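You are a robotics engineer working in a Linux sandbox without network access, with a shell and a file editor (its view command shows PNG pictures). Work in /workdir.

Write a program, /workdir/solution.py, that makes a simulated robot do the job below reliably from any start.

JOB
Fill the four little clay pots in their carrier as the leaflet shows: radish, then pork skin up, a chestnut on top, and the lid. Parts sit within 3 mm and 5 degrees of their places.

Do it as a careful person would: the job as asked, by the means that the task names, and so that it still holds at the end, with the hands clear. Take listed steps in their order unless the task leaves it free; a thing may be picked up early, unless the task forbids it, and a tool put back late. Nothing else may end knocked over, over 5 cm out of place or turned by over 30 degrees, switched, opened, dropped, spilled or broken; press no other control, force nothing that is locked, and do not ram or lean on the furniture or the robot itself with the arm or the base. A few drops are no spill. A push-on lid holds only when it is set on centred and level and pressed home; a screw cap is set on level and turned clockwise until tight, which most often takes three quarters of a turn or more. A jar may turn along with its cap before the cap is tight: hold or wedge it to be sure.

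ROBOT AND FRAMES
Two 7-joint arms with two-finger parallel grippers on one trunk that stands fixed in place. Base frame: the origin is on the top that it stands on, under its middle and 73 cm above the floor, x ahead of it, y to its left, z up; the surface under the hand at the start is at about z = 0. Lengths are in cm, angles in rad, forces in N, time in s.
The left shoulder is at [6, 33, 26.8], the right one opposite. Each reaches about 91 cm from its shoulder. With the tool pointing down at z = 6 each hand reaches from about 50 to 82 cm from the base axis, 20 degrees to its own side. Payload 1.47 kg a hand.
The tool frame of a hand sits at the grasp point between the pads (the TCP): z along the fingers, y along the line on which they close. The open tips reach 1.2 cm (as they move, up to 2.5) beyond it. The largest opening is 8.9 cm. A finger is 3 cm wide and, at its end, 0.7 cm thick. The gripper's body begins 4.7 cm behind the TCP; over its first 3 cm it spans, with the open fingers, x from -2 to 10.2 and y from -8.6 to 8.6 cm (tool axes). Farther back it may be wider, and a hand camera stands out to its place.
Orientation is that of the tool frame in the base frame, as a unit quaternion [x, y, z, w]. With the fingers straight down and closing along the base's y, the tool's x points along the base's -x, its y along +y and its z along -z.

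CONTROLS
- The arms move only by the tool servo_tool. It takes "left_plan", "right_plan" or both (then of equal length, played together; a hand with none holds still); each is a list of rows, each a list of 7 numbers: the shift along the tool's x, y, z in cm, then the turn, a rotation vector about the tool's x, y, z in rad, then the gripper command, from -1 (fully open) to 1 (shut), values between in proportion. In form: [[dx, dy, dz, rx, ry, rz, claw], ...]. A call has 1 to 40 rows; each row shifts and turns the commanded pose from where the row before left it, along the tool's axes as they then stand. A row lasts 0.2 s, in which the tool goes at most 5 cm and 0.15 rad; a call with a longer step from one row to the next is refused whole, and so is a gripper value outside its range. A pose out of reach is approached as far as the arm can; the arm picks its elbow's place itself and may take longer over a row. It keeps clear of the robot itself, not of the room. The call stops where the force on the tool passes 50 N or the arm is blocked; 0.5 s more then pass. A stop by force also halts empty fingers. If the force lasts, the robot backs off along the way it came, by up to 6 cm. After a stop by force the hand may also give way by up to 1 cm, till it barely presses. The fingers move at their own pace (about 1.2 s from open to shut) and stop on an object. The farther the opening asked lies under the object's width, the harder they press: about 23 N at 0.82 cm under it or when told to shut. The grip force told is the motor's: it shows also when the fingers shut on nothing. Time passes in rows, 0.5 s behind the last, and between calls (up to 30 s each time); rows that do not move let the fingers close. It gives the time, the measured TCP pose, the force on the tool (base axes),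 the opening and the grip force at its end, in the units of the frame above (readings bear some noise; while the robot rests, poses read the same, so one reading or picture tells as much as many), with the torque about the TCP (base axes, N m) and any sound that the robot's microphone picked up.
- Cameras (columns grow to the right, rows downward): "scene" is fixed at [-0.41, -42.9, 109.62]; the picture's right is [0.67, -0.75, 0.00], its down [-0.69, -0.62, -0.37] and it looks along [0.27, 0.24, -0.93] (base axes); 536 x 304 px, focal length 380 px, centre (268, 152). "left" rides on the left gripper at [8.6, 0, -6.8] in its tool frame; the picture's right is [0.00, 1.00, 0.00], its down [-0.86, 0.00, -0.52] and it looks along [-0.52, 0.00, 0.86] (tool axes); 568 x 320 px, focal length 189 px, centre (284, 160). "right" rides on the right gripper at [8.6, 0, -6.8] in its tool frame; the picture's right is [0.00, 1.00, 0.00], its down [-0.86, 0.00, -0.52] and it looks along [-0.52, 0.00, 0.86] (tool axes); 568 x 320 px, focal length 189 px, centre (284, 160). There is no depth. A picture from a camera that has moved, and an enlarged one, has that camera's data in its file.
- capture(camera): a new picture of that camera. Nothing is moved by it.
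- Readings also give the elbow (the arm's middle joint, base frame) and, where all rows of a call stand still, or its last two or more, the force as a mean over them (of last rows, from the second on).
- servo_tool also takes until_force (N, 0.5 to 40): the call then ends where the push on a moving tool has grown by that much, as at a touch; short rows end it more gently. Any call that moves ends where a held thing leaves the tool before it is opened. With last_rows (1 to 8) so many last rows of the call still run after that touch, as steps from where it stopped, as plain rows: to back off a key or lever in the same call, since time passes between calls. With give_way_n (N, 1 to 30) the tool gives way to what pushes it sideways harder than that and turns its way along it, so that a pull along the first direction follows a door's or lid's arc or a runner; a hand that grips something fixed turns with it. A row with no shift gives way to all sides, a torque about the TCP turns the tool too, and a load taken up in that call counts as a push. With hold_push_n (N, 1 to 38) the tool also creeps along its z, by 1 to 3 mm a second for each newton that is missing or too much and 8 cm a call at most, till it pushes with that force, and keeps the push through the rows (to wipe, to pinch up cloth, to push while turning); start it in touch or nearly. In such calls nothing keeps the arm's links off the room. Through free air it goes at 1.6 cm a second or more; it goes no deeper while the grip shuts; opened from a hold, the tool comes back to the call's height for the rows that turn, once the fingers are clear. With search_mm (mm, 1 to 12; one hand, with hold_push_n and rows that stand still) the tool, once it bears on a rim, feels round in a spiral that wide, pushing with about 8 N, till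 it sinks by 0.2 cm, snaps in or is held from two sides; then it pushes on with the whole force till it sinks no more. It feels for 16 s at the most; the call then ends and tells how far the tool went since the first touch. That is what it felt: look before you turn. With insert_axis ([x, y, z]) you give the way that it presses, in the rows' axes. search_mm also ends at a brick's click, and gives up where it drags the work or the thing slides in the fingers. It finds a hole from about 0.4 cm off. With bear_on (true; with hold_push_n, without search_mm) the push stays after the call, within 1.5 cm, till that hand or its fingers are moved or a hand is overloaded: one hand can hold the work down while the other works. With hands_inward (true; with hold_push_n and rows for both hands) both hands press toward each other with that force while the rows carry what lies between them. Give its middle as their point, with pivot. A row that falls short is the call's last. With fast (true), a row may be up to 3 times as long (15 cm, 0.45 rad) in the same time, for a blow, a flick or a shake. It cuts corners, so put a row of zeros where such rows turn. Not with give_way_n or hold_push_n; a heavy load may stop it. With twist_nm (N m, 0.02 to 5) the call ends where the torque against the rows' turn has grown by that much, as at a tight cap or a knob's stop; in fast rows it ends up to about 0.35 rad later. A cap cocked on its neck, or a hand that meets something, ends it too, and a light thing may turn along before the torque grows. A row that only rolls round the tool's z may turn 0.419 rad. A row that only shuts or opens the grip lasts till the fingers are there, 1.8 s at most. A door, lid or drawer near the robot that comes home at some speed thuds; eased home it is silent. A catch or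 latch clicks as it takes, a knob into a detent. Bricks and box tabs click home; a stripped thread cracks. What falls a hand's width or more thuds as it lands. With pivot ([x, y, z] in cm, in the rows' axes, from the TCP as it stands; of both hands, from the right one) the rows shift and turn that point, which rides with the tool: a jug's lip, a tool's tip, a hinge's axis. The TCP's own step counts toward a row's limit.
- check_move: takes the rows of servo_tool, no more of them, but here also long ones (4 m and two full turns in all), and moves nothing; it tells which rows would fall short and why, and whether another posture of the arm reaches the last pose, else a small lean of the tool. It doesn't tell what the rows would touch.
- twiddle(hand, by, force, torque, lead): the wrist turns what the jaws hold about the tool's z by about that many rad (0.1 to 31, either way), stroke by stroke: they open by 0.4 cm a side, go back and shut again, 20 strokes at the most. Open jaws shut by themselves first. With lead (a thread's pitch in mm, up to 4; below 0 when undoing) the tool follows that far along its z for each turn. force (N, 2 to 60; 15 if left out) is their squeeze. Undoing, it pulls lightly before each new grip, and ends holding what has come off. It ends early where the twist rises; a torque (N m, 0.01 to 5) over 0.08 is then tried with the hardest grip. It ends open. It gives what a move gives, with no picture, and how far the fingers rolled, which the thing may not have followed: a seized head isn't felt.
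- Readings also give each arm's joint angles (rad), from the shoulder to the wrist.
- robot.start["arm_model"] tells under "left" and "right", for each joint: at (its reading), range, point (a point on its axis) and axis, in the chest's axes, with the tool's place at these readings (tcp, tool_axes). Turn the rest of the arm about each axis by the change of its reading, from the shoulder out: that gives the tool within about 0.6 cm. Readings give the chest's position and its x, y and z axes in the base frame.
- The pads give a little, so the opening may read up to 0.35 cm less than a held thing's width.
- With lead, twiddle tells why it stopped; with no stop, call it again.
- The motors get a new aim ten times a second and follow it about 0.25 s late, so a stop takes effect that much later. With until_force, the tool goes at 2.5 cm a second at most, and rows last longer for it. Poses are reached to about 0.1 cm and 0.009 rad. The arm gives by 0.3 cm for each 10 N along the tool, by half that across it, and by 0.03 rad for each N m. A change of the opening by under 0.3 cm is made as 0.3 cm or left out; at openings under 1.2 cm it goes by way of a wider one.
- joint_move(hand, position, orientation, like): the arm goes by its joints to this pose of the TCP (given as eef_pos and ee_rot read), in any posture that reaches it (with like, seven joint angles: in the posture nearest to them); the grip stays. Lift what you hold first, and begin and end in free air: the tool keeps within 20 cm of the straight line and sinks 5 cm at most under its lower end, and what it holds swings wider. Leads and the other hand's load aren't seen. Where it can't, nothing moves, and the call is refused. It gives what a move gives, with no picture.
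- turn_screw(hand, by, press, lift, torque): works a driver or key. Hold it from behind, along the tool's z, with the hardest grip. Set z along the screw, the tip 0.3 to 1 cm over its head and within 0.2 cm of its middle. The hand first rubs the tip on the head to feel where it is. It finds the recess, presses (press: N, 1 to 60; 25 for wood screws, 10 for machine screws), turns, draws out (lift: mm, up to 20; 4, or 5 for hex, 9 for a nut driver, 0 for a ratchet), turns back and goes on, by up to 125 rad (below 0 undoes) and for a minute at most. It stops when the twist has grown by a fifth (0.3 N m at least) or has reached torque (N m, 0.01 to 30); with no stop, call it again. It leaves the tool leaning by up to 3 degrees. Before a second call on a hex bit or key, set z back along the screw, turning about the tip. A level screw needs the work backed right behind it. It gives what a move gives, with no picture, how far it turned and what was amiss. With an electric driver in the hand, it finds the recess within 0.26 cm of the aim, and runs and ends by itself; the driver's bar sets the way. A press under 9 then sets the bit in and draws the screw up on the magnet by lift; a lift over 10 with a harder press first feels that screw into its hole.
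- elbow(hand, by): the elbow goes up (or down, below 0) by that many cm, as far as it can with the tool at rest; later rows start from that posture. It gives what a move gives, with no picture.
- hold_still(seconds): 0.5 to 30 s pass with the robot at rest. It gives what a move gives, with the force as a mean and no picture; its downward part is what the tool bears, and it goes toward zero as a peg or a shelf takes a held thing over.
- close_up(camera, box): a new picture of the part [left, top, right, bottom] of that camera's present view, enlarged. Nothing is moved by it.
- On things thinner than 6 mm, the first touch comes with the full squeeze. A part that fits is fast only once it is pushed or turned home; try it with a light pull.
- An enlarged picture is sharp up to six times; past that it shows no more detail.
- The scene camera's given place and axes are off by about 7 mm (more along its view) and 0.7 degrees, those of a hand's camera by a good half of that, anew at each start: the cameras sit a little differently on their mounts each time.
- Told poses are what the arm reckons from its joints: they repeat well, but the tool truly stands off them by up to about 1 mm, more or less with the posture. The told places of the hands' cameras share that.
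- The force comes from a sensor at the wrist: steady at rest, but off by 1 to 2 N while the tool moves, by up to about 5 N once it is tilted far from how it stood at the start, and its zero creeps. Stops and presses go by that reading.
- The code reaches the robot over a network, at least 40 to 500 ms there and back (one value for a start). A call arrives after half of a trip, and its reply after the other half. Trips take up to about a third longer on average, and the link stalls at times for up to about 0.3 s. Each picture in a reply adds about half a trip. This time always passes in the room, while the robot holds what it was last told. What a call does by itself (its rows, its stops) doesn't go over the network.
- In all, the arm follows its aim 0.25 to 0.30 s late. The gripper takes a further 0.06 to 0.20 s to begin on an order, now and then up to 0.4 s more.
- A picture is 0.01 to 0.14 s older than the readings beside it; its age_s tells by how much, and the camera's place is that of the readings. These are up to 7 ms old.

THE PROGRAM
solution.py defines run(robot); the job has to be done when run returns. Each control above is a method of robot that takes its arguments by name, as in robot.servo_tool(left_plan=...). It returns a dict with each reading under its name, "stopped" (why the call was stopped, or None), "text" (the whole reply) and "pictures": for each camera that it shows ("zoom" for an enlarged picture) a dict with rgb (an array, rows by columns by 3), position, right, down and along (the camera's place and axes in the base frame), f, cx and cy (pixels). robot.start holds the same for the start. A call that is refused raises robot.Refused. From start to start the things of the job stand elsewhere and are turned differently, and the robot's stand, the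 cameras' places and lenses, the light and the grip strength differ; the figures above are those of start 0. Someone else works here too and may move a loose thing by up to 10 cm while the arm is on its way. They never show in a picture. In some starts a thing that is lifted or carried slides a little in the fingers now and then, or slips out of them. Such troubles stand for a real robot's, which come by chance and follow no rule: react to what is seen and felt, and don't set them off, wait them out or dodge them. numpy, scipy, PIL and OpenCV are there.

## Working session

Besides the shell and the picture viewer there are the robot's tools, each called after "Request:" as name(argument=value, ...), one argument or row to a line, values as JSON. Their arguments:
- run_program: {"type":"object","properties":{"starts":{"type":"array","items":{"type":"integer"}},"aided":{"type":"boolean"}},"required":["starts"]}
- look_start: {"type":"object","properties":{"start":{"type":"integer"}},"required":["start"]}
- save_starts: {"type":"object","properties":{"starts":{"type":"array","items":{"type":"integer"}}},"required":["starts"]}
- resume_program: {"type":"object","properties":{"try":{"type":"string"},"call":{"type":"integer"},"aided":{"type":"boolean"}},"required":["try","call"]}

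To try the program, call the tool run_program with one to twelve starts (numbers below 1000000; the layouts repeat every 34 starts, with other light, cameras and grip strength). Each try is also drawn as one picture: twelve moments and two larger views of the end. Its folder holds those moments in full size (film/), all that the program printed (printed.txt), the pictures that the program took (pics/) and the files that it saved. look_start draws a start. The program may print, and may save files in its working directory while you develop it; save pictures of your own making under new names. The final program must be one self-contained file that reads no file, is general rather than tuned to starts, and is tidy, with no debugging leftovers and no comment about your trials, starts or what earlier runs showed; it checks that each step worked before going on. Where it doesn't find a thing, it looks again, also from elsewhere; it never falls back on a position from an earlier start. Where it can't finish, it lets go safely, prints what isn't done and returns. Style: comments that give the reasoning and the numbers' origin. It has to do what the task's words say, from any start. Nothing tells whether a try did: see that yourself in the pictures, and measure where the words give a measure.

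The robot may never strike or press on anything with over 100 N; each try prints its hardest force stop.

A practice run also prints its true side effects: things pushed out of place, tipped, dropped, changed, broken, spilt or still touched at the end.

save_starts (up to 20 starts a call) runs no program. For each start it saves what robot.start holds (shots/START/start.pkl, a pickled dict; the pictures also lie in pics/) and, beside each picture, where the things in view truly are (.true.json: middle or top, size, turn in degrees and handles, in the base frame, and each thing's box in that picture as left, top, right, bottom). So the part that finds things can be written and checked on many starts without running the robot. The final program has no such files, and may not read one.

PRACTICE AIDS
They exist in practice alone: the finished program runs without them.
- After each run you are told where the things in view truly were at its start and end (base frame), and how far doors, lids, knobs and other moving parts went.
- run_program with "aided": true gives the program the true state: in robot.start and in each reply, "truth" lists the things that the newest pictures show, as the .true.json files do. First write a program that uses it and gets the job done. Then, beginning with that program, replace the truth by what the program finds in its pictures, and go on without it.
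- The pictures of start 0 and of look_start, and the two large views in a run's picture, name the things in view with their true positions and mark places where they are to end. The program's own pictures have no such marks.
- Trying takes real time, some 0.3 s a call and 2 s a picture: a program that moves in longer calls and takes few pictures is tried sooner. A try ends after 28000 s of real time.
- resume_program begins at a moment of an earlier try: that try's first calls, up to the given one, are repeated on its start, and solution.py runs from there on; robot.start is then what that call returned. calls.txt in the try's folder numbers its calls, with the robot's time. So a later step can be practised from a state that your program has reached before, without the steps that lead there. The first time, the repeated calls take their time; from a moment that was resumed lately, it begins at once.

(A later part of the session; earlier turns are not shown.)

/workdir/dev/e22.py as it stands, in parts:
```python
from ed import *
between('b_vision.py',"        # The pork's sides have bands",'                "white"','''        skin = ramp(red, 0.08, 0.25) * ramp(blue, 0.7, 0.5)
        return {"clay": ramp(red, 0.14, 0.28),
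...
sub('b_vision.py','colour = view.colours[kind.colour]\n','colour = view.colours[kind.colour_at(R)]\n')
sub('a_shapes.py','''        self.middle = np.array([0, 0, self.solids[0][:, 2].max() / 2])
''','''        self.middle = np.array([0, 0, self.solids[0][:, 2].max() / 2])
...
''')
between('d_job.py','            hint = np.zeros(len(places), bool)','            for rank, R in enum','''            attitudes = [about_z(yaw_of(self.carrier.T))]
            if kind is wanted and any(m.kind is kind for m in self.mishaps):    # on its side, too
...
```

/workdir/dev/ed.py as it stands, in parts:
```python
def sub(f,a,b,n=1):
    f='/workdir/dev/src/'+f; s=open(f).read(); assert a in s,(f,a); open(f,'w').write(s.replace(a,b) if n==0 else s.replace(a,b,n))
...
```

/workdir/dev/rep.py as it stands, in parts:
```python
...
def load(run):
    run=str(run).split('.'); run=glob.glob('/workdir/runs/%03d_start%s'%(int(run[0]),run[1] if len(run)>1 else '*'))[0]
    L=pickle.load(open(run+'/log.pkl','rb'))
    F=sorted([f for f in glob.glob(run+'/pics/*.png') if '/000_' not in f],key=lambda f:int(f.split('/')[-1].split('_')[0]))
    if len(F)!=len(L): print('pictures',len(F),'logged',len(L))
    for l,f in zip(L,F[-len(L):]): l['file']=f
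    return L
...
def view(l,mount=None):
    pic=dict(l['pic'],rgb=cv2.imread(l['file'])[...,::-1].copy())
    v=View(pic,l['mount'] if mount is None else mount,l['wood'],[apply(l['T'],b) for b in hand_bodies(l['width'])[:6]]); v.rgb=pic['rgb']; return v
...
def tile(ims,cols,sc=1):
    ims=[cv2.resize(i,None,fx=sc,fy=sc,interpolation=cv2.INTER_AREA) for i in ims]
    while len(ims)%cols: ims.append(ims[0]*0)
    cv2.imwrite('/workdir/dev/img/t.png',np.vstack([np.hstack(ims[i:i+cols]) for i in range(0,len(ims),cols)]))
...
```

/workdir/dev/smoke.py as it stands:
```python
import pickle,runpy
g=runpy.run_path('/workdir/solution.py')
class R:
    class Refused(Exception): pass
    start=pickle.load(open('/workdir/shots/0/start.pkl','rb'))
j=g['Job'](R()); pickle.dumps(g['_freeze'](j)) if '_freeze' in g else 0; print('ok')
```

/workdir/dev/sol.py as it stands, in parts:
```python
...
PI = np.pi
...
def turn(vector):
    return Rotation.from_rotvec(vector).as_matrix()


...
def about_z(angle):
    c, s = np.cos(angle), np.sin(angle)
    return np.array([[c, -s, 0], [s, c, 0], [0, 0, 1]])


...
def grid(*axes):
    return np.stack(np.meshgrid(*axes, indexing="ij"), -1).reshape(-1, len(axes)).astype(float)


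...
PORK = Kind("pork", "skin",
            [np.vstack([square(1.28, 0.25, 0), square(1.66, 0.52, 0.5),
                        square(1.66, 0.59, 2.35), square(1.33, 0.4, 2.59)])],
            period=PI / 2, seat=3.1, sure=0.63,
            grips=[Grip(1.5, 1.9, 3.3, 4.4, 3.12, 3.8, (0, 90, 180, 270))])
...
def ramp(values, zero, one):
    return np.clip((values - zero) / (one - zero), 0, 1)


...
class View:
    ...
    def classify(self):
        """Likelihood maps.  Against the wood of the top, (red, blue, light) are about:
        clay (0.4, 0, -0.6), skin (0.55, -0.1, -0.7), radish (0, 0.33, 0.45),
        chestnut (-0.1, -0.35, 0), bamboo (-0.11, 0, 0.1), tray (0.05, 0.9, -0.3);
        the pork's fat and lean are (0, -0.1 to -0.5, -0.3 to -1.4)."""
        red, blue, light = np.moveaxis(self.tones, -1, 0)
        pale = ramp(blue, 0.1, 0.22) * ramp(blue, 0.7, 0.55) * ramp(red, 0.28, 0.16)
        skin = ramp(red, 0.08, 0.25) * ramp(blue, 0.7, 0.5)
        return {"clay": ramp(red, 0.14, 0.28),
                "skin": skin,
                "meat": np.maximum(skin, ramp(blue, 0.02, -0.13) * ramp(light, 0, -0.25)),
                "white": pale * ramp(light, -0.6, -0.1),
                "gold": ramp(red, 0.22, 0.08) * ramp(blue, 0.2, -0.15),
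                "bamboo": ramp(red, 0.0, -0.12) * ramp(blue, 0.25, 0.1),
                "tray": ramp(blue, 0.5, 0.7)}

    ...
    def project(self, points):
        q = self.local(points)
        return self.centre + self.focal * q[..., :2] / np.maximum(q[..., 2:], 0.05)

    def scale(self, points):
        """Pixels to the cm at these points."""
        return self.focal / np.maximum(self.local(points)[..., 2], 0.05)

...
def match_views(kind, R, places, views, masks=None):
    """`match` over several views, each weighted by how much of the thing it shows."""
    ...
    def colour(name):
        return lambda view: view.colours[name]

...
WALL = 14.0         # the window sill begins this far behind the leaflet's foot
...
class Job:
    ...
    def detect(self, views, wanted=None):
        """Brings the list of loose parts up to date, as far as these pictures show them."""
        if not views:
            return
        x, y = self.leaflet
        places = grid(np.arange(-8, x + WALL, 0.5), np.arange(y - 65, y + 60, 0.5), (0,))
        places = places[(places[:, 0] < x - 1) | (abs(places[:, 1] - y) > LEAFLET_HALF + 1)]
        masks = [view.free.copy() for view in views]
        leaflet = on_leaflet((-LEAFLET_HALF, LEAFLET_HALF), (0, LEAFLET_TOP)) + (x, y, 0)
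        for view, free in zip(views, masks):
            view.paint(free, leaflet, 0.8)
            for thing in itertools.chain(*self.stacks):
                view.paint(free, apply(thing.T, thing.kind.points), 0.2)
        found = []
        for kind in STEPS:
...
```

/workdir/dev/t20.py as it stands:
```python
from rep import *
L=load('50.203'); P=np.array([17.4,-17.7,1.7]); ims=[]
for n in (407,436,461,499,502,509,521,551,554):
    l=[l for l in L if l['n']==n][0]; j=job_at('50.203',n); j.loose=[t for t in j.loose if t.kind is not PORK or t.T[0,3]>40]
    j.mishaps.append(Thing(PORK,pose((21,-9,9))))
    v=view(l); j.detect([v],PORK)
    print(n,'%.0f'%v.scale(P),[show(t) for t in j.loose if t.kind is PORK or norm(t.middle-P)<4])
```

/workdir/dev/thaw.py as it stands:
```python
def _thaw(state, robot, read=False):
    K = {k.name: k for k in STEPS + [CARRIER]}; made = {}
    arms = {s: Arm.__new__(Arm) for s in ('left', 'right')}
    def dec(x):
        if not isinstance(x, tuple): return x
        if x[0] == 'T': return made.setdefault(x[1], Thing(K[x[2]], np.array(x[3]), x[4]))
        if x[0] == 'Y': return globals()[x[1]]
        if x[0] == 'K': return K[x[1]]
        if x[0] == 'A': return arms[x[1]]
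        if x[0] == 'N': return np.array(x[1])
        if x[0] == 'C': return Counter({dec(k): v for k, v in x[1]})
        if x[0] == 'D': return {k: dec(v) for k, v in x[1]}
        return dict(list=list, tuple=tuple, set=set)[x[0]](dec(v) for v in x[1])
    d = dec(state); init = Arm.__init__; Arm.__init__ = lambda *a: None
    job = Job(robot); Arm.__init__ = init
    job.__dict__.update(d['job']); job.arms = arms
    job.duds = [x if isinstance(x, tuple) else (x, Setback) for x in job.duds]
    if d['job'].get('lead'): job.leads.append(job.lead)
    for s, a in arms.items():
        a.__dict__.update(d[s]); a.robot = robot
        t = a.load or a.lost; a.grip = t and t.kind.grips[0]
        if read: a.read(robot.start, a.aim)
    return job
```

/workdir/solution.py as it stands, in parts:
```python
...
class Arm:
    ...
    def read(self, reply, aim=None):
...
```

```bash
cd /workdir/dev; cat src/c_motion.py
```

```text
# ---------------------------------------------------------------- moving

DOWN = np.diag([-1.0, 1.0, -1.0])
GAP = 1.6           # to keep above things: on the move, the hand sags by up to half of this
WALL = 14.0         # the window sill begins this far behind the leaflet's foot


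def pointing(heading, pitch=0.0):
    """Tool axes: fingers down, the camera looking along `heading`, the fingers leaning that way."""
    return about_z(heading) @ DOWN @ turn((0, -pitch, 0))


def heading_of(T):
    return yaw_of(T[:3, :3] @ DOWN)


def upright_lean(held):
    """The hand's pitch at which a thing with this pose in the tool frame is most nearly upright."""
    return np.arctan2(-held[0, 2], -held[2, 2])


def skin(body, spacing):
    """Points spread over the faces of a convex body."""
    found = []
    for corners in body[ConvexHull(body).simplices]:
        n = int(norm(corners - np.roll(corners, 1, 0)).max() / spacing) + 1
        shares = grid(range(n + 1), range(n + 1)) / n
        shares = shares[shares.sum(1) < 1.001]
        found.append(corners[0] + shares @ (corners[1:] - corners[0]))
    points = np.vstack(found)
    return points[np.unique(np.round(points / spacing * 1.5), axis=0, return_index=True)[1]]


@lru_cache(maxsize=None)
def hand_skin(width):
    bodies = hand_bodies(width)
    return np.vstack(bodies + [skin(b, 0.8 if b[:, 2].max() > 0 else 2.0) for b in bodies])


@lru_cache(maxsize=None)
def kind_skin(kind):
    return np.vstack([kind.points] + [skin(solid, 1.0) for solid in kind.solids])


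@lru_cache(maxsize=None)
def kind_faces(kind):
    return [ConvexHull(solid).equations for solid in kind.solids]


def goes_round(kind, grip, hold):
    """Whether the hand, coming along its fingers, gets to this hold touching only with its pads."""
    clouds = [hand_skin(grip.opening) - (0, 0, back) for back in (0, 1, 2, 3)]
    points = apply(hold, np.vstack(clouds + [hand_skin(round(grip.width + 0.8, 1))]))
    points = points[norm(points - kind.middle) < 7]
    return not any(((points @ faces[:, :3].T + faces[:, 3]).max(1) < 0.2).any()
                   for faces in kind_faces(kind))


class Terrain:
    """A height map of all that the hand must stay above."""
    CELL, CORNER, SHAPE = 0.2, np.array([-30.0, -110.0]), (600, 1100)
    TALL = 200

    def __init__(self, things, leaflet, bases):
        self.heights, self.grown = np.zeros(self.SHAPE, np.float32), {}
        self.mouths = [t.T[:2, 3] for t in things if t.kind is POT]
        x = self.CORNER[0] + self.CELL * np.arange(self.SHAPE[0])[:, None]
        y = self.CORNER[1] + self.CELL * np.arange(self.SHAPE[1])[None]
        solids = [apply(t.T, solid) for t in things for solid in t.kind.solids]
        for solid in sorted(solids, key=lambda s: s[:, 2].max()):
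            cells = np.round((solid[:, :2] - self.CORNER) / self.CELL).astype(np.int32)
            cv2.fillConvexPoly(self.heights, cv2.convexHull(cells[:, ::-1].copy()),
                               float(solid[:, 2].max()))
        behind, beside = x - leaflet[0], abs(y - leaflet[1]) - LEAFLET_HALF
        slope = np.clip((behind + 0.4) / LEAFLET_RUN, 0, LEAFLET_TOP + 1) * (beside < 1.5)
        self.heights = np.maximum(self.heights, slope + self.TALL * (behind > WALL)).astype("f4")
        for base in bases:      # the arms' feet are 6.3 in radius
            self.heights[np.hypot(x - base[0], y - base[1]) < 6.8] = self.TALL

    def under(self, points, margin):
        """The greatest height within `margin` of each point."""
        if margin not in self.grown:
            size = 2 * round(margin / self.CELL) + 1
            disc = cv2.getStructuringElement(cv2.MORPH_ELLIPSE, (size, size))
            self.grown[margin] = cv2.dilate(self.heights, disc)
        cells = np.round((points[..., :2] - self.CORNER) / self.CELL).astype(int)
        cells = np.clip(cells, 0, np.array(self.SHAPE) - 1)
        return self.grown[margin][cells[..., 0], cells[..., 1]]

    def overlap(self, poses, cloud, margin, floor=0.0):
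        """How far each pose has to rise for the cloud to be clear (below 0: its room to sink)."""
        points = cloud @ np.swapaxes(poses[..., :3, :3], -1, -2) + poses[..., None, :3, 3]
        return (np.maximum(self.under(points, margin), floor) - points[..., 2]).max(-1)


class Arm:
    """One arm: where it can go, and smooth moves that end where they should."""

    def __init__(self, robot, side):
        self.robot, self.side = robot, side
        model = robot.start["arm_model"][side]
        self.shoulder = np.array(model["point"][0]) + robot.start["chest position"]
        self.sense = -np.sign(model["axis"][0][2])      # of the last joint against the heading
        self.opening = 8.9
        self.load = None            # what it holds, in the tool frame
        self.grip = None            # and how
        self.lost = None            # what has just slipped out, where it was at that moment
        self.mount = np.zeros(6)    # its camera's error in place and turn
        self.wood = None            # the top's colour as its camera shows it
        self.saw_carrier = None     # where it found the carrier while it measured `mount`
        self.read(robot.start)
        picture = robot.start["pictures"][side]
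        self.eye = inverse(self.T) @ View(picture, self.mount, 0).told
        self.lens = picture["f"], np.array([picture["cx"], picture["cy"]])

    def read(self, reply, aim=None):
        def reading(name):
            return reply[f"{self.side}_{name}"]

        self.T = pose(reading("eef_pos"), Rotation.from_quat(reading("ee_rot")).as_matrix())
        self.width, self.pinch = reading("width"), reading("finger_force")
        self.joints, self.elbow = np.array(reading("joint angles")), np.array(reading("elbow"))
        # Rows go on from the pose last commanded, which the arm holds to about 0.5 mm.
        self.aim = self.T
        if aim is not None:
            off, twist = aim[:3, 3] - self.T[:3, 3], turn_vector(self.T[:3, :3].T @ aim[:3, :3])
            self.aim = pose(self.T[:3, 3] + off * 0.06 / max(norm(off), 0.06),
                            self.T[:3, :3] @ turn(twist * 0.005 / max(norm(twist), 0.005)))

    # The wrist lies 24.7 behind the TCP, and the forearm ends 7.6 beside it.  Upper arm and
    # forearm span 64.9 when straight and 13.1 when folded; a little less with the elbow swung out.
    # The last joint cannot turn the heading through the arm's own bearing.

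    def wrist(self, T):
        return T[..., :3, 3] - 24.7 * T[..., :3, 2] - self.shoulder

    def bearing(self, points):
        return np.arctan2(points[..., 1] - self.shoulder[1], points[..., 0] - self.shoulder[0])

    def twist(self, T):
        x, y, _ = self.wrist(T)
        return (heading_of(T) - np.arctan2(y, x)) % (2 * PI)

    def span(self, T):
        wrist = self.wrist(T)
        along = np.sum(wrist * T[..., :3, 2], -1)
        return np.hypot(np.sqrt(np.maximum(norm(wrist) ** 2 - along ** 2, 0)) - 7.6, along)

    def cramp(self, T):
        """By how much a pose is too near for the arm to take it with its elbow up."""
        return np.maximum(np.maximum(15 - self.span(T), 19 - norm(self.wrist(T)[..., :2])), 0)

    def strain(self, T):
        """A cost for poses near the limits, where a small error may make them impossible."""
        return 0.9 * self.cramp(T) + 6 * max(abs(self.twist(T) - PI) - (PI - 0.6), 0)

    def in_range(self, poses, slack=1.2):
        return np.all((self.cramp(poses) < 5 + slack) & (self.span(poses) < 63.3 + slack))

    def reaches(self, T):
        """A goal leaves some slack, so that there is always a way up and out of it."""
        return self.in_range(T, 0) and abs(self.twist(T) - PI) < PI - 0.2

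    def present_twist(self):
        roll = PI + self.sense * self.joints[6]
        return roll + wrap(self.twist(self.aim) - roll)

    def cloud(self):
        points = hand_skin(round(self.width, 1))
        if self.load:
            points = np.vstack([points, apply(self.load.T, kind_skin(self.load.kind))])
        return points

    def curve(self, start, twist, goal, via):
        """Poses from start to goal, bent toward `via`, the wrist turning within its range."""
        ends = np.array([start, goal])
        wrists = self.wrist(ends)
        bearings = self.bearing(ends[:, :3, 3])
        aside = wrap(np.arctan2(wrists[:, 1], wrists[:, 0]) - bearings)
        offsets = (twist, self.twist(goal)) + aside
        a, b = ends[:, :3, 3]
        via = np.r_[via, (a[2] + b[2]) / 2]
        lean, last = (about_z(-heading_of(T)) @ T[:3, :3] for T in ends)
        tipping = turn_vector(lean.T @ last)
        count = int(max((norm(via - a) + norm(b - via)) / 0.8,
                        np.hypot(np.ptp(offsets), norm(tipping)) / 0.08)) + 4
        t = np.linspace(0, 1, count)[:, None]
        places = (1 - t) ** 2 * a + 2 * t * (1 - t) * via + t ** 2 * b
        headings = self.bearing(places) + offsets[0] + (offsets[1] - offsets[0]) * t[:, 0]
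        poses = np.tile(np.eye(4), (count, 1, 1))
        poses[:, :3, :3] = turn(headings[:, None] * (0, 0, 1)) @ lean @ turn(t * tipping)
        poses[:, :3, 3] = places
        return poses

    def crossing(self, start, twist, goal, terrain):
        """The best path from above the start to above the goal, or None.

        A load travels just above what lies in its way, and round tall things where it can,
        so that it has not far to fall.  The empty hand keeps well clear of everything."""
        cloud, middle = self.cloud(), (start[:2, 3] + goal[:2, 3]) / 2
        spread = np.linspace(-36, 36, 9) if apart(start, goal) > 3 else [0]
        vias = sorted(middle + grid(spread, spread), key=lambda via: norm(via - middle))
        for margin, gap in ((0.8, GAP) if self.load else (1.4, GAP + 0.6), (0.2, GAP)):
            best, least = None, np.inf
            for via in vias:
                path = self.curve(start, twist, goal, via)
                along = np.r_[0, np.cumsum(norm(np.diff(path[:, :2, 3], axis=0)))]
                if along[-1] > least or not self.in_range(path):
                    continue
                z = path[:, 2, 3].copy()
                need = z + terrain.overlap(path, cloud, margin, RIM) + gap
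                # A hand that is within the margin of something tall has only to get away from it.
                leaving = np.cumprod(need > Terrain.TALL / 2).astype(bool) & (along < 4)
                need[leaving] = z[leaving]
                if self.load:
                    z[1:-1] = z.min()
                    need = np.maximum(need, z)
                # No dips between obstacles.  The arm cuts corners by up to a row's length,
                # so each climb ends 3 cm early, and none is steeper than 45 degrees.
                need = np.minimum(np.maximum.accumulate(need),
                                  np.maximum.accumulate(need[::-1])[::-1])
                need = (need - np.maximum(abs(along - along[:, None]) - 3, 0)).max(1)
                path[:, 2, 3] = np.maximum(z, need)
                toll = 1 + 3 * (self.cramp(path) + np.maximum(self.span(path) - 63, 0)) \
                    + (path[:, 2, 3] - z) * (0.4 if self.load else 0.05)
                if self.load:
                    toll += self.hazard(path, terrain)
                cost = np.sum(toll[1:] * np.diff(along))
                if cost < least and path[:, 2, 3].max() < 50 and self.in_range(path):
                    best, least = path, cost
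            if best is not None:
                return best
        return None

    def route(self, stops, terrain):
        """Legs (up, across, ..., down) that pass over these poses and end at the last, or None."""
        start, twist, legs = self.aim, self.present_twist(), [[self.aim]]
        for goal in stops:
            path = self.crossing(start, twist, goal, terrain)
            if path is None:
                return None
            legs += [np.array([legs[-1][-1], path[0]]), path]
            start, twist = goal, self.twist(goal)
        return legs[1:] + [np.array([legs[-1][-1], stops[-1]])]

    def stops(self, goal, detour):
        """Between the mast and the arms' feet there is no room to turn.  Detour 1 leaves and
        enters there straight from ahead; detour 2 also passes well in front of the shoulder."""
        def in_the_open(T, twist):
            out = pose(np.maximum(T[:3, 3], (27, -np.inf, 0)), T[:3, :3])
            twist += wrap(self.twist(out) - twist)
            out[:3, :3] = about_z(np.clip(twist, 0.5, 2 * PI - 0.5) - twist) @ out[:3, :3]
            return [out] * bool(T[0, 3] < 25)

        if detour == 0:
            return [goal]
        height = max(self.aim[2, 3], goal[2, 3])
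        hub = pose((self.shoulder[0] + 32, self.shoulder[1], height),
                   pointing((self.present_twist() + self.twist(goal)) / 2))
        return in_the_open(self.aim, self.present_twist()) + [hub] * (detour == 2) \
            + in_the_open(goal, self.twist(goal)) + [goal]

    def hazard(self, path, terrain):
        """A load is kept from over other pots, and from other people's things at both sides."""
        places = (path @ self.load.T)[:, :2, 3]
        ends = places[[0, -1]]
        toll = np.maximum(abs(places[:, 1] - ends[:, 1].mean()) - np.ptp(ends[:, 1]) / 2 - 6, 0)
        for mouth in terrain.mouths:
            if norm(ends - mouth).min() > 3:
                toll += 4 * (norm(places - mouth) < 5.5)
        return toll

    def rows(self, poses):
        claw = float(np.clip(1 - self.opening / 4.45, -1, 1))
        steps = [inverse(a) @ b for a, b in zip([self.aim] + list(poses), poses)]
        return [[*map(float, s[:3, 3]), *map(float, turn_vector(s[:3, :3])), claw] for s in steps]

    def allows(self, legs, then):
        """Whether the arm itself says that it can follow these legs, and go on to some poses."""
        # A call takes 40 rows: up to 4 crossings of 8, 5 steps up or down, and 3 more poses.
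        poses = [leg[i] for leg in legs
                 for i in np.unique(np.linspace(0, len(leg) - 1, 9).astype(int))[1:]]
        try:
            reply = self.robot.check_move(**{f"{self.side}_plan": self.rows(poses + then)})
        except self.robot.Refused:
            return False
        return "every row is in reach" in reply["text"]

    def play(self, poses, **stops):
        """One call.  Gives the reason if it was stopped; a load that has gone is a setback."""
        reply = self.robot.servo_tool(**{f"{self.side}_plan": self.rows(poses)}, **stops)
        self.read(reply, None if reply["stopped"] else poses[-1])
        if self.load and not self.holds():
            print("slip at", np.round(apply(self.T, self.load.middle), 1), self.width, self.pinch, reply["stopped"])  # DBG
            self.lost, self.load = self.carried(), None
            raise Setback(f"the {self.lost.kind.name} slipped out of the fingers")
        return reply["stopped"]

    def holds(self):
        # The motor also tells a force when the fingers are shut on nothing.
        return self.pinch > 1.5 and self.width > 0.6 * self.grip.width

    def carried(self):
        return Thing(self.load.kind, self.T @ self.load.T, self.load.score)

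    def follow(self, legs):
        """Goes along the legs, easing in and out of each: 5 cm and 0.15 rad a row at most."""
        speed, call = 3.0 if self.load else 4.7, []
        for leg in legs:
            steps = [inverse(a) @ b for a, b in zip(leg, leg[1:])]
            turns = np.array([turn_vector(step[:3, :3]) for step in steps])
            shifts = np.array([step[:3, 3] for step in steps])
            effort = np.r_[0, np.cumsum(np.maximum(norm(shifts) / speed, norm(turns) / 0.14))]
            if effort[-1] < 0.004:
                continue
            parts = int(effort[-1] / 24) + 1
            count = int(1.5 * effort[-1] / parts) + 2
            for part in range(parts):
                t = np.arange(1, count + 1) / count
                at = np.interp((part + t * t * (3 - 2 * t)) / parts * effort[-1],
                               effort, np.arange(len(leg)))
                k = np.minimum(at.astype(int), len(steps) - 1)
                piece = [leg[i] @ pose(s * shifts[i], turn(s * turns[i]))
                         for i, s in zip(k, at - k)]
                if len(call) + count >= 40:
                    self.run(call)
                    call = []
                call += piece + piece[-1:]      # one row at rest: the arm follows a row late
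        if call:
            self.run(call)

    def run(self, poses):
        stopped = self.play(poses)
        if stopped or norm(self.T[:3, 3] - poses[-1][:3, 3]) > 0.6:
            raise Setback(f"the {self.side} arm did not get there ({stopped})")

    def straight(self, goal):
        self.follow([np.array([self.aim, goal])])

    def back_off(self, goal):
        """Goes straight toward the goal, as far as the arm can."""
        try:
            self.straight(goal)
        except Setback as setback:
            print("Held up:", setback)

    def swung(self):
        """Turns of the wrist and poses near the foot swing the elbow aside, and there it stays."""
        forward = about_z(self.bearing(self.wrist(self.T) + self.shoulder))
        return abs((self.elbow - self.shoulder) @ forward[:, 1]) > 11 and self.span(self.T) > 15

    def flipped(self):
        """A strong lean can leave the wrist bent the other way, where it has far less range."""
        return abs(self.joints[4]) > 1.6 or self.joints[5] < 0

    def work_free(self, terrain):
        """An arm that is folded up against itself cannot even rise: it takes a step aside.
        False if there is no need of that, or no such step."""
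        if self.allows([], [raised(self.aim, 5)]):
            return False
        for step in np.vstack([ring(8, 4, 8), ring(8, 0.5, 8)]):
            line = np.array([pose(share * step) @ self.aim for share in (0.3, 0.6, 1)])
            if terrain.overlap(line, self.cloud(), 0.6).max() < 0 \
                    and self.allows([], [line[-1], raised(line[-1], 5)]):
                self.straight(line[-1])
                return True
        return False

    def attempt(self, ways, terrain, first_try=True):
        """A way is a list of poses.  Goes to the beginning of the first way that the arm
        can follow to its end, and gives that way, or None."""
        for detour in range(3):
            for way in ways[:6 if detour else 16]:
                stops = self.stops(way[0], detour)
                legs = len(stops) > bool(detour) and self.route(stops, terrain)
                if legs and self.allows(legs, way[1:]):
                    print("detour", detour) if detour else 0  # DBG
                    self.follow(legs)
                    return way
        if ways and first_try and self.work_free(terrain):
            print("FREED")  # DBG
            return self.attempt(ways, terrain, False)
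        return None

    def stand_aside(self, bearing, terrain):
        """Goes out to the arm's own side, 45 from the shoulder, where the upper arm stands
        upright, and there brings the joints back to their plain posture."""
        bearing *= np.sign(self.shoulder[1])
        place = self.shoulder * (1, 1, 0) + about_z(bearing) @ (45, 0, 34)
        twists = np.clip(self.present_twist(), 1, 2 * PI - 1), PI
        if not self.attempt([[pose(place, pointing(bearing + t))] for t in twists], terrain):
            return False
        plain = np.array([-self.sense * bearing, 0, 0, 1.8, 0, 1.4,
                          self.sense * (self.twist(self.T) - PI)])
        print("aside", self.side, "%.1f" % bearing, np.round(self.joints, 1))  # DBG
        for share in (1, 0.5, 1):       # a long way round may have to be made in two goes
            if abs(plain - self.joints)[:3].max() < 0.3 and not self.flipped():
                break
            like = self.joints + share * (plain - self.joints)
            with suppress(self.robot.Refused):
                self.read(self.robot.joint_move(
                    hand=self.side, position=self.T[:3, 3].tolist(), like=like.tolist(),
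                    orientation=Rotation.from_matrix(self.T[:3, :3]).as_quat().tolist()))
        print("   now", np.round(self.joints, 1))  # DBG
        return True

    def travel(self, ways, terrain):
        """`attempt`, with an empty hand also after putting the arm's posture right."""
        if self.load or not ways:
            return self.attempt(ways, terrain)
        if self.swung():
            self.read(self.robot.elbow(hand=self.side, by=40), self.aim)
        if self.swung() or self.flipped():
            self.stand_aside(0.9, terrain)
        way = self.attempt(ways, terrain)
        if way is None and abs(self.joints[2]) > 0.8 and self.stand_aside(0.9, terrain):
            way = self.attempt(ways, terrain)
        return way

    def feel(self, goal, step, force):
        """Goes straight to the goal in short rows; true if it touched something on the way."""
        start = self.aim
        shift, twist = goal[:3, 3] - start[:3, 3], turn_vector(start[:3, :3].T @ goal[:3, :3])
        count = min(int(max(norm(shift) / step, norm(twist) / 0.05)) + 1, 40)
        poses = [pose(start[:3, 3] + t * shift, start[:3, :3] @ turn(t * twist))
                 for t in np.arange(1, count + 1) / count]
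        touched = bool(self.play(poses, until_force=force))
        if not touched and norm(self.T[:3, 3] - goal[:3, 3]) > 0.6:
            raise Setback(f"the {self.side} arm fell short")
        return touched

    def jaws(self, opening):
        self.opening = opening
        self.play([self.aim])

    def grasp(self, grip):
        """Shuts the jaws till they hold, but short of the 7 N that dent food.  Each mm adds 3 N
        and their least step is 3 mm: so after a light touch they open, and go 1 mm farther."""
        self.grip, opening = grip, grip.squeeze
        for _ in range(4):
            self.jaws(max(opening, 0))
            if self.pinch > 2.8:
                break
            light = self.pinch > 0.7
            if light:
                self.jaws(opening + 0.35)
                print("light", opening)  # DBG
            opening -= 0.1 if light else 0.3
        return self.holds() and abs(self.width - grip.width) < 0.35

    def snap(self, point=None, radius=None):
        """A picture: the whole view, or enlarged so as to show `radius` round a point."""
        if point is None:
            picture = self.robot.capture(camera=self.side)["pictures"][self.side]
        else:
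            focal, centre = self.lens
            around = apply(inverse(self.T @ self.eye), point) + ring(radius, 0, 4)
            pixels = centre + focal * around[:, :2] / np.maximum(around[:, 2:], 1)
            half = np.clip((np.ptp(pixels, axis=0) / 2 / centre).max(), 1 / 6, 1) * centre
            middle = np.clip((pixels.max(0) + pixels.min(0)) / 2, half, 2 * centre - half)
            box = [int(round(v)) for v in (*(middle - half), *(middle + half))]
            picture = self.robot.close_up(camera=self.side, box=box)["pictures"]["zoom"]
        if self.wood is None:
            self.wood = wood_tones(View(picture, self.mount, 0))
        hand = [apply(self.T, body) for body in hand_bodies(self.width)[:6]]
        return View(picture, self.mount, self.wood, hand)
```

```bash
cd /workdir/dev; cat > t22.py <<'E'
from rep import *
L=load('50.203'); P=np.array([17.4,-17.7,1.7])
for n in (407,410,419,436,461,499,502,509,521,551,554):
    l=[l for l in L if l['n']==n][0]; v=view(l); base=v.colours['meat'].copy(); res=[]
    for k in (0,3,5):
        v.colours['meat']=cv2.morphologyEx(base,cv2.MORPH_CLOSE,np.ones((k,k))) if k else base
        spots=grid(np.arange(15,20,0.5),np.arange(-20,-15,0.5),(0,)); out=[]
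        for R in [about_z(k*PI/4)@turn((PI/2,0,0)) for k in range(4)]:
            o=spots-R@PORK.middle*(1,1,0)-(0,0,(PORK.points@R[2]).min()); out.append(match_views(PORK,R,o,[v])[0].max())
        res.append(max(out))
    print(n,'%.0f'%v.scale(P),np.round(res,2))
E
python3 t22.py
```

```text
407 8 [0.42 0.47 0.57]
410 14 [0.55 0.55 0.57]
419 13 [0.78 0.79 0.79]
436 6 [0.51 0.51 0.54]
461 6 [0.68 0.68 0.68]
499 6 [0.55 0.56 0.62]
502 8 [0.61 0.62 0.68]
509 7 [0.29 0.32 0.51]
521 7 [0.46 0.47 0.53]
551 6 [0.62 0.62 0.62]
554 6 [0.48 0.49 0.51]
```

```bash
cd /workdir/dev; cat > e23.py <<'E'
from ed import *
sub('a_shapes.py' if False else 'b_vision.py','''        return {"clay": ramp(red, 0.14, 0.28),
                "skin": skin,
                "meat": np.maximum(skin, ramp(blue, 0.02, -0.13) * ramp(light, 0, -0.25)),
''','''        meat = np.maximum(skin, ramp(blue, 0.02, -0.13) * ramp(light, 0, -0.25))
        return {"clay": ramp(red, 0.14, 0.28),
                "skin": skin,
                "meat": cv2.morphologyEx(meat, cv2.MORPH_CLOSE, np.ones((5, 5))),   # over its gloss
''')
E
PYTHONPATH=. python3 e23.py; cat src/*.py > sol.py; python3 t20.py; awk 'length>100 && !/# DBG$/' src/*.py
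```

```text
407 8 ['pork(47.00,-29.95,0.48|-85 t0 s0.87)', 'pork(47.50,-22.95,0.48|-85 t0 s0.86)', 'pork(16.58,-18.87,1.66|135 t90 s0.47)', 'pork(-8.00,-22.95,0.00|-85 t0 s0.43)', 'pork(-9.29,-4.95,1.66|90 t90 s0.43)', 'pork(-9.29,-12.95,1.66|90 t90 s0.42)']
436 6 ['pork(47.00,-29.95,0.48|-85 t0 s0.90)', 'pork(47.50,-22.95,0.48|-85 t0 s0.86)']
461 6 ['pork(47.00,-29.95,0.48|-85 t0 s0.90)', 'pork(-9.29,-13.45,1.66|90 t90 s0.59)', 'pork(-9.29,-23.45,1.66|90 t90 s0.54)', 'pork(16.08,-18.87,1.66|135 t90 s0.43)']
499 6 ['pork(-9.29,-20.95,1.66|90 t90 s0.60)', 'pork(17.58,-17.37,1.66|135 t90 s0.56)', 'pork(-9.29,-10.45,1.66|90 t90 s0.46)', 'pork(-9.29,-16.45,1.66|90 t90 s0.45)']
502 8 ['pork(-9.29,-18.95,1.66|90 t90 s0.68)', 'pork(-9.29,-39.95,1.66|90 t90 s0.59)', 'pork(21.00,-71.45,0.00|-85 t0 s0.57)', 'pork(16.58,-18.87,1.66|135 t90 s0.57)', 'pork(15.00,-71.45,0.00|-85 t0 s0.55)']
509 7 ['pork(16.58,-18.87,1.66|135 t90 s0.47)']
521 7 []
551 6 ['pork(17.00,-16.66,1.66|0 t90 s0.51)', 'pork(-9.29,-10.45,1.66|90 t90 s0.50)', 'pork(-7.92,-0.04,1.66|45 t90 s0.45)', 'pork(-9.29,-3.45,1.66|90 t90 s0.44)']
554 6 ['pork(16.08,-18.37,1.66|135 t90 s0.42)']
```

```bash
cd /workdir/dev; cat > t23.py <<'E'
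from rep import *
L=load('50.203'); ims=[]
for n in (502,461):
    l=[l for l in L if l['n']==n][0]; v=view(l); im=v.rgb[...,::-1].copy()
    for x,c in ((-8,(0,0,255)),(-4,(0,255,255)),(0,(0,255,0))):
        for u in v.project(grid((x,),np.arange(-60,20,2),(0,))): cv2.circle(im,(int(u[0]),int(u[1])),1,c,-1)
    ims+= [im,(np.dstack([v.colours['meat']]*3)*255).astype('u1')]
tile(ims,2)
E
python3 t23.py
```

```text
(no output)
```

View /workdir/dev/img/t.png

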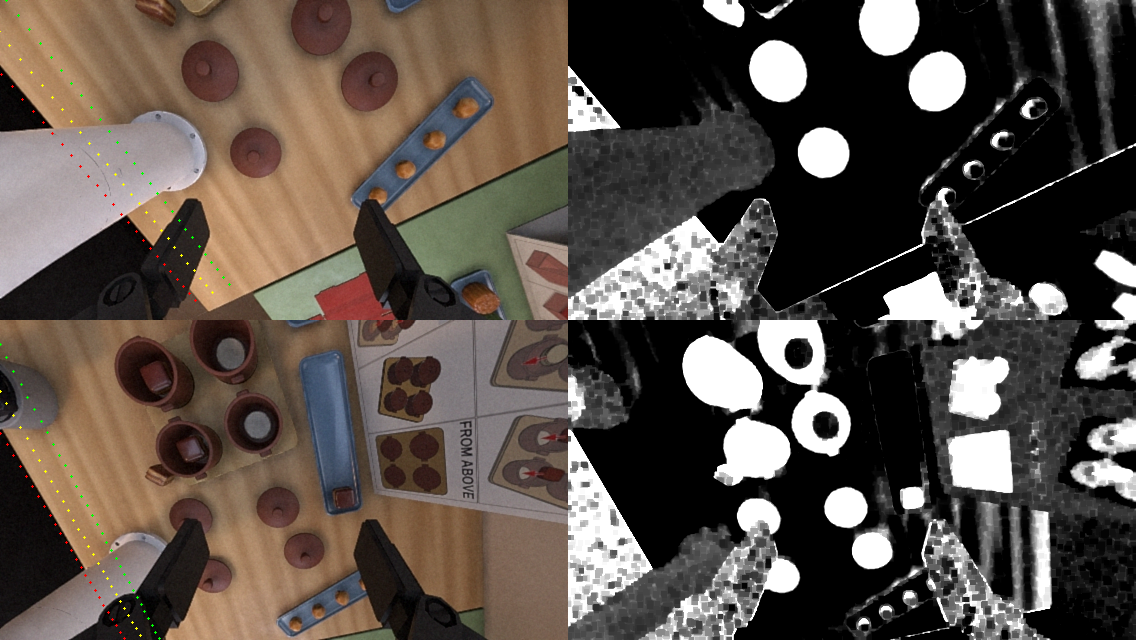

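```bash
cd /workdir/dev; cat > e24.py <<'E'
from ed import *
sub('d_job.py','''        places = grid(np.arange(-8, x + WALL, 0.5), np.arange(y - 65, y + 60, 0.5), (0,))
''','''        # The top's near edge is at x = -8; the darkness beyond it can pass for any colour.
        places = grid(np.arange(-4, x + WALL, 0.5), np.arange(y - 65, y + 60, 0.5), (0,))
''')
E
PYTHONPATH=. python3 e24.py; cat src/*.py > sol.py; python3 t20.py; awk 'length>100 && !/# DBG$/' src/*.py; ./build.sh final; python3 smoke.py; python3 -m pyflakes ../solution.py 2>&1 | head; wc ../solution.py; grep -n -i "dbg\|start [0-9]\|trial\|debug\|truth" ../solution.py
```

```text
407 8 ['pork(47.00,-29.95,0.48|-85 t0 s0.87)', 'pork(47.50,-22.95,0.48|-85 t0 s0.86)', 'pork(16.58,-18.87,1.66|135 t90 s0.47)']
436 6 ['pork(47.00,-29.95,0.48|-85 t0 s0.90)', 'pork(47.50,-22.95,0.48|-85 t0 s0.86)']
461 6 ['pork(47.00,-29.95,0.48|-85 t0 s0.90)', 'pork(16.08,-18.87,1.66|135 t90 s0.43)']
499 6 ['pork(17.58,-17.37,1.66|135 t90 s0.56)']
502 8 ['pork(21.00,-71.45,0.00|-85 t0 s0.57)', 'pork(16.58,-18.87,1.66|135 t90 s0.57)', 'pork(15.00,-71.45,0.00|-85 t0 s0.55)']
509 7 ['pork(16.58,-18.87,1.66|135 t90 s0.47)']
521 7 []
551 6 ['pork(17.00,-16.66,1.66|0 t90 s0.51)']
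554 6 ['pork(16.08,-18.37,1.66|135 t90 s0.42)']
ok
python3.13: No module named pyflakes
  2238  13641 109366 ../solution.py
```

```bash
cd /workdir; python3 - <<'E'
import ast,re,collections
s=open('solution.py').read(); t=ast.parse(s)
words=collections.Counter(re.findall(r'[A-Za-z_]\w*',s))
names=set()
for n in ast.walk(t):
    if isinstance(n,(ast.FunctionDef,ast.ClassDef)): names.add(n.name)
    if isinstance(n,ast.Name) and isinstance(n.ctx,ast.Store): names.add(n.id)
    if isinstance(n,ast.Attribute) and isinstance(n.ctx,ast.Store): names.add(n.attr)
    if isinstance(n,ast.alias): names.add(n.asname or n.name)
print('once:',[n for n in names if words[n]<2])
# locals stored but never loaded
for f in ast.walk(t):
    if isinstance(f,ast.FunctionDef):
        st={n.id for n in ast.walk(f) if isinstance(n,ast.Name) and isinstance(n.ctx,ast.Store)}
        ld={n.id for n in ast.walk(f) if isinstance(n,ast.Name) and isinstance(n.ctx,ast.Load)}
        args={a.arg for a in f.args.args}-{'self'}
        d=(st|args)-ld-{'_'}
        if d: print(f.name,d)
E
cp -r dev/src dev/src_v51; cp solution.py dev/final_v51.py
```

```text
once: ['__post_init__']
```

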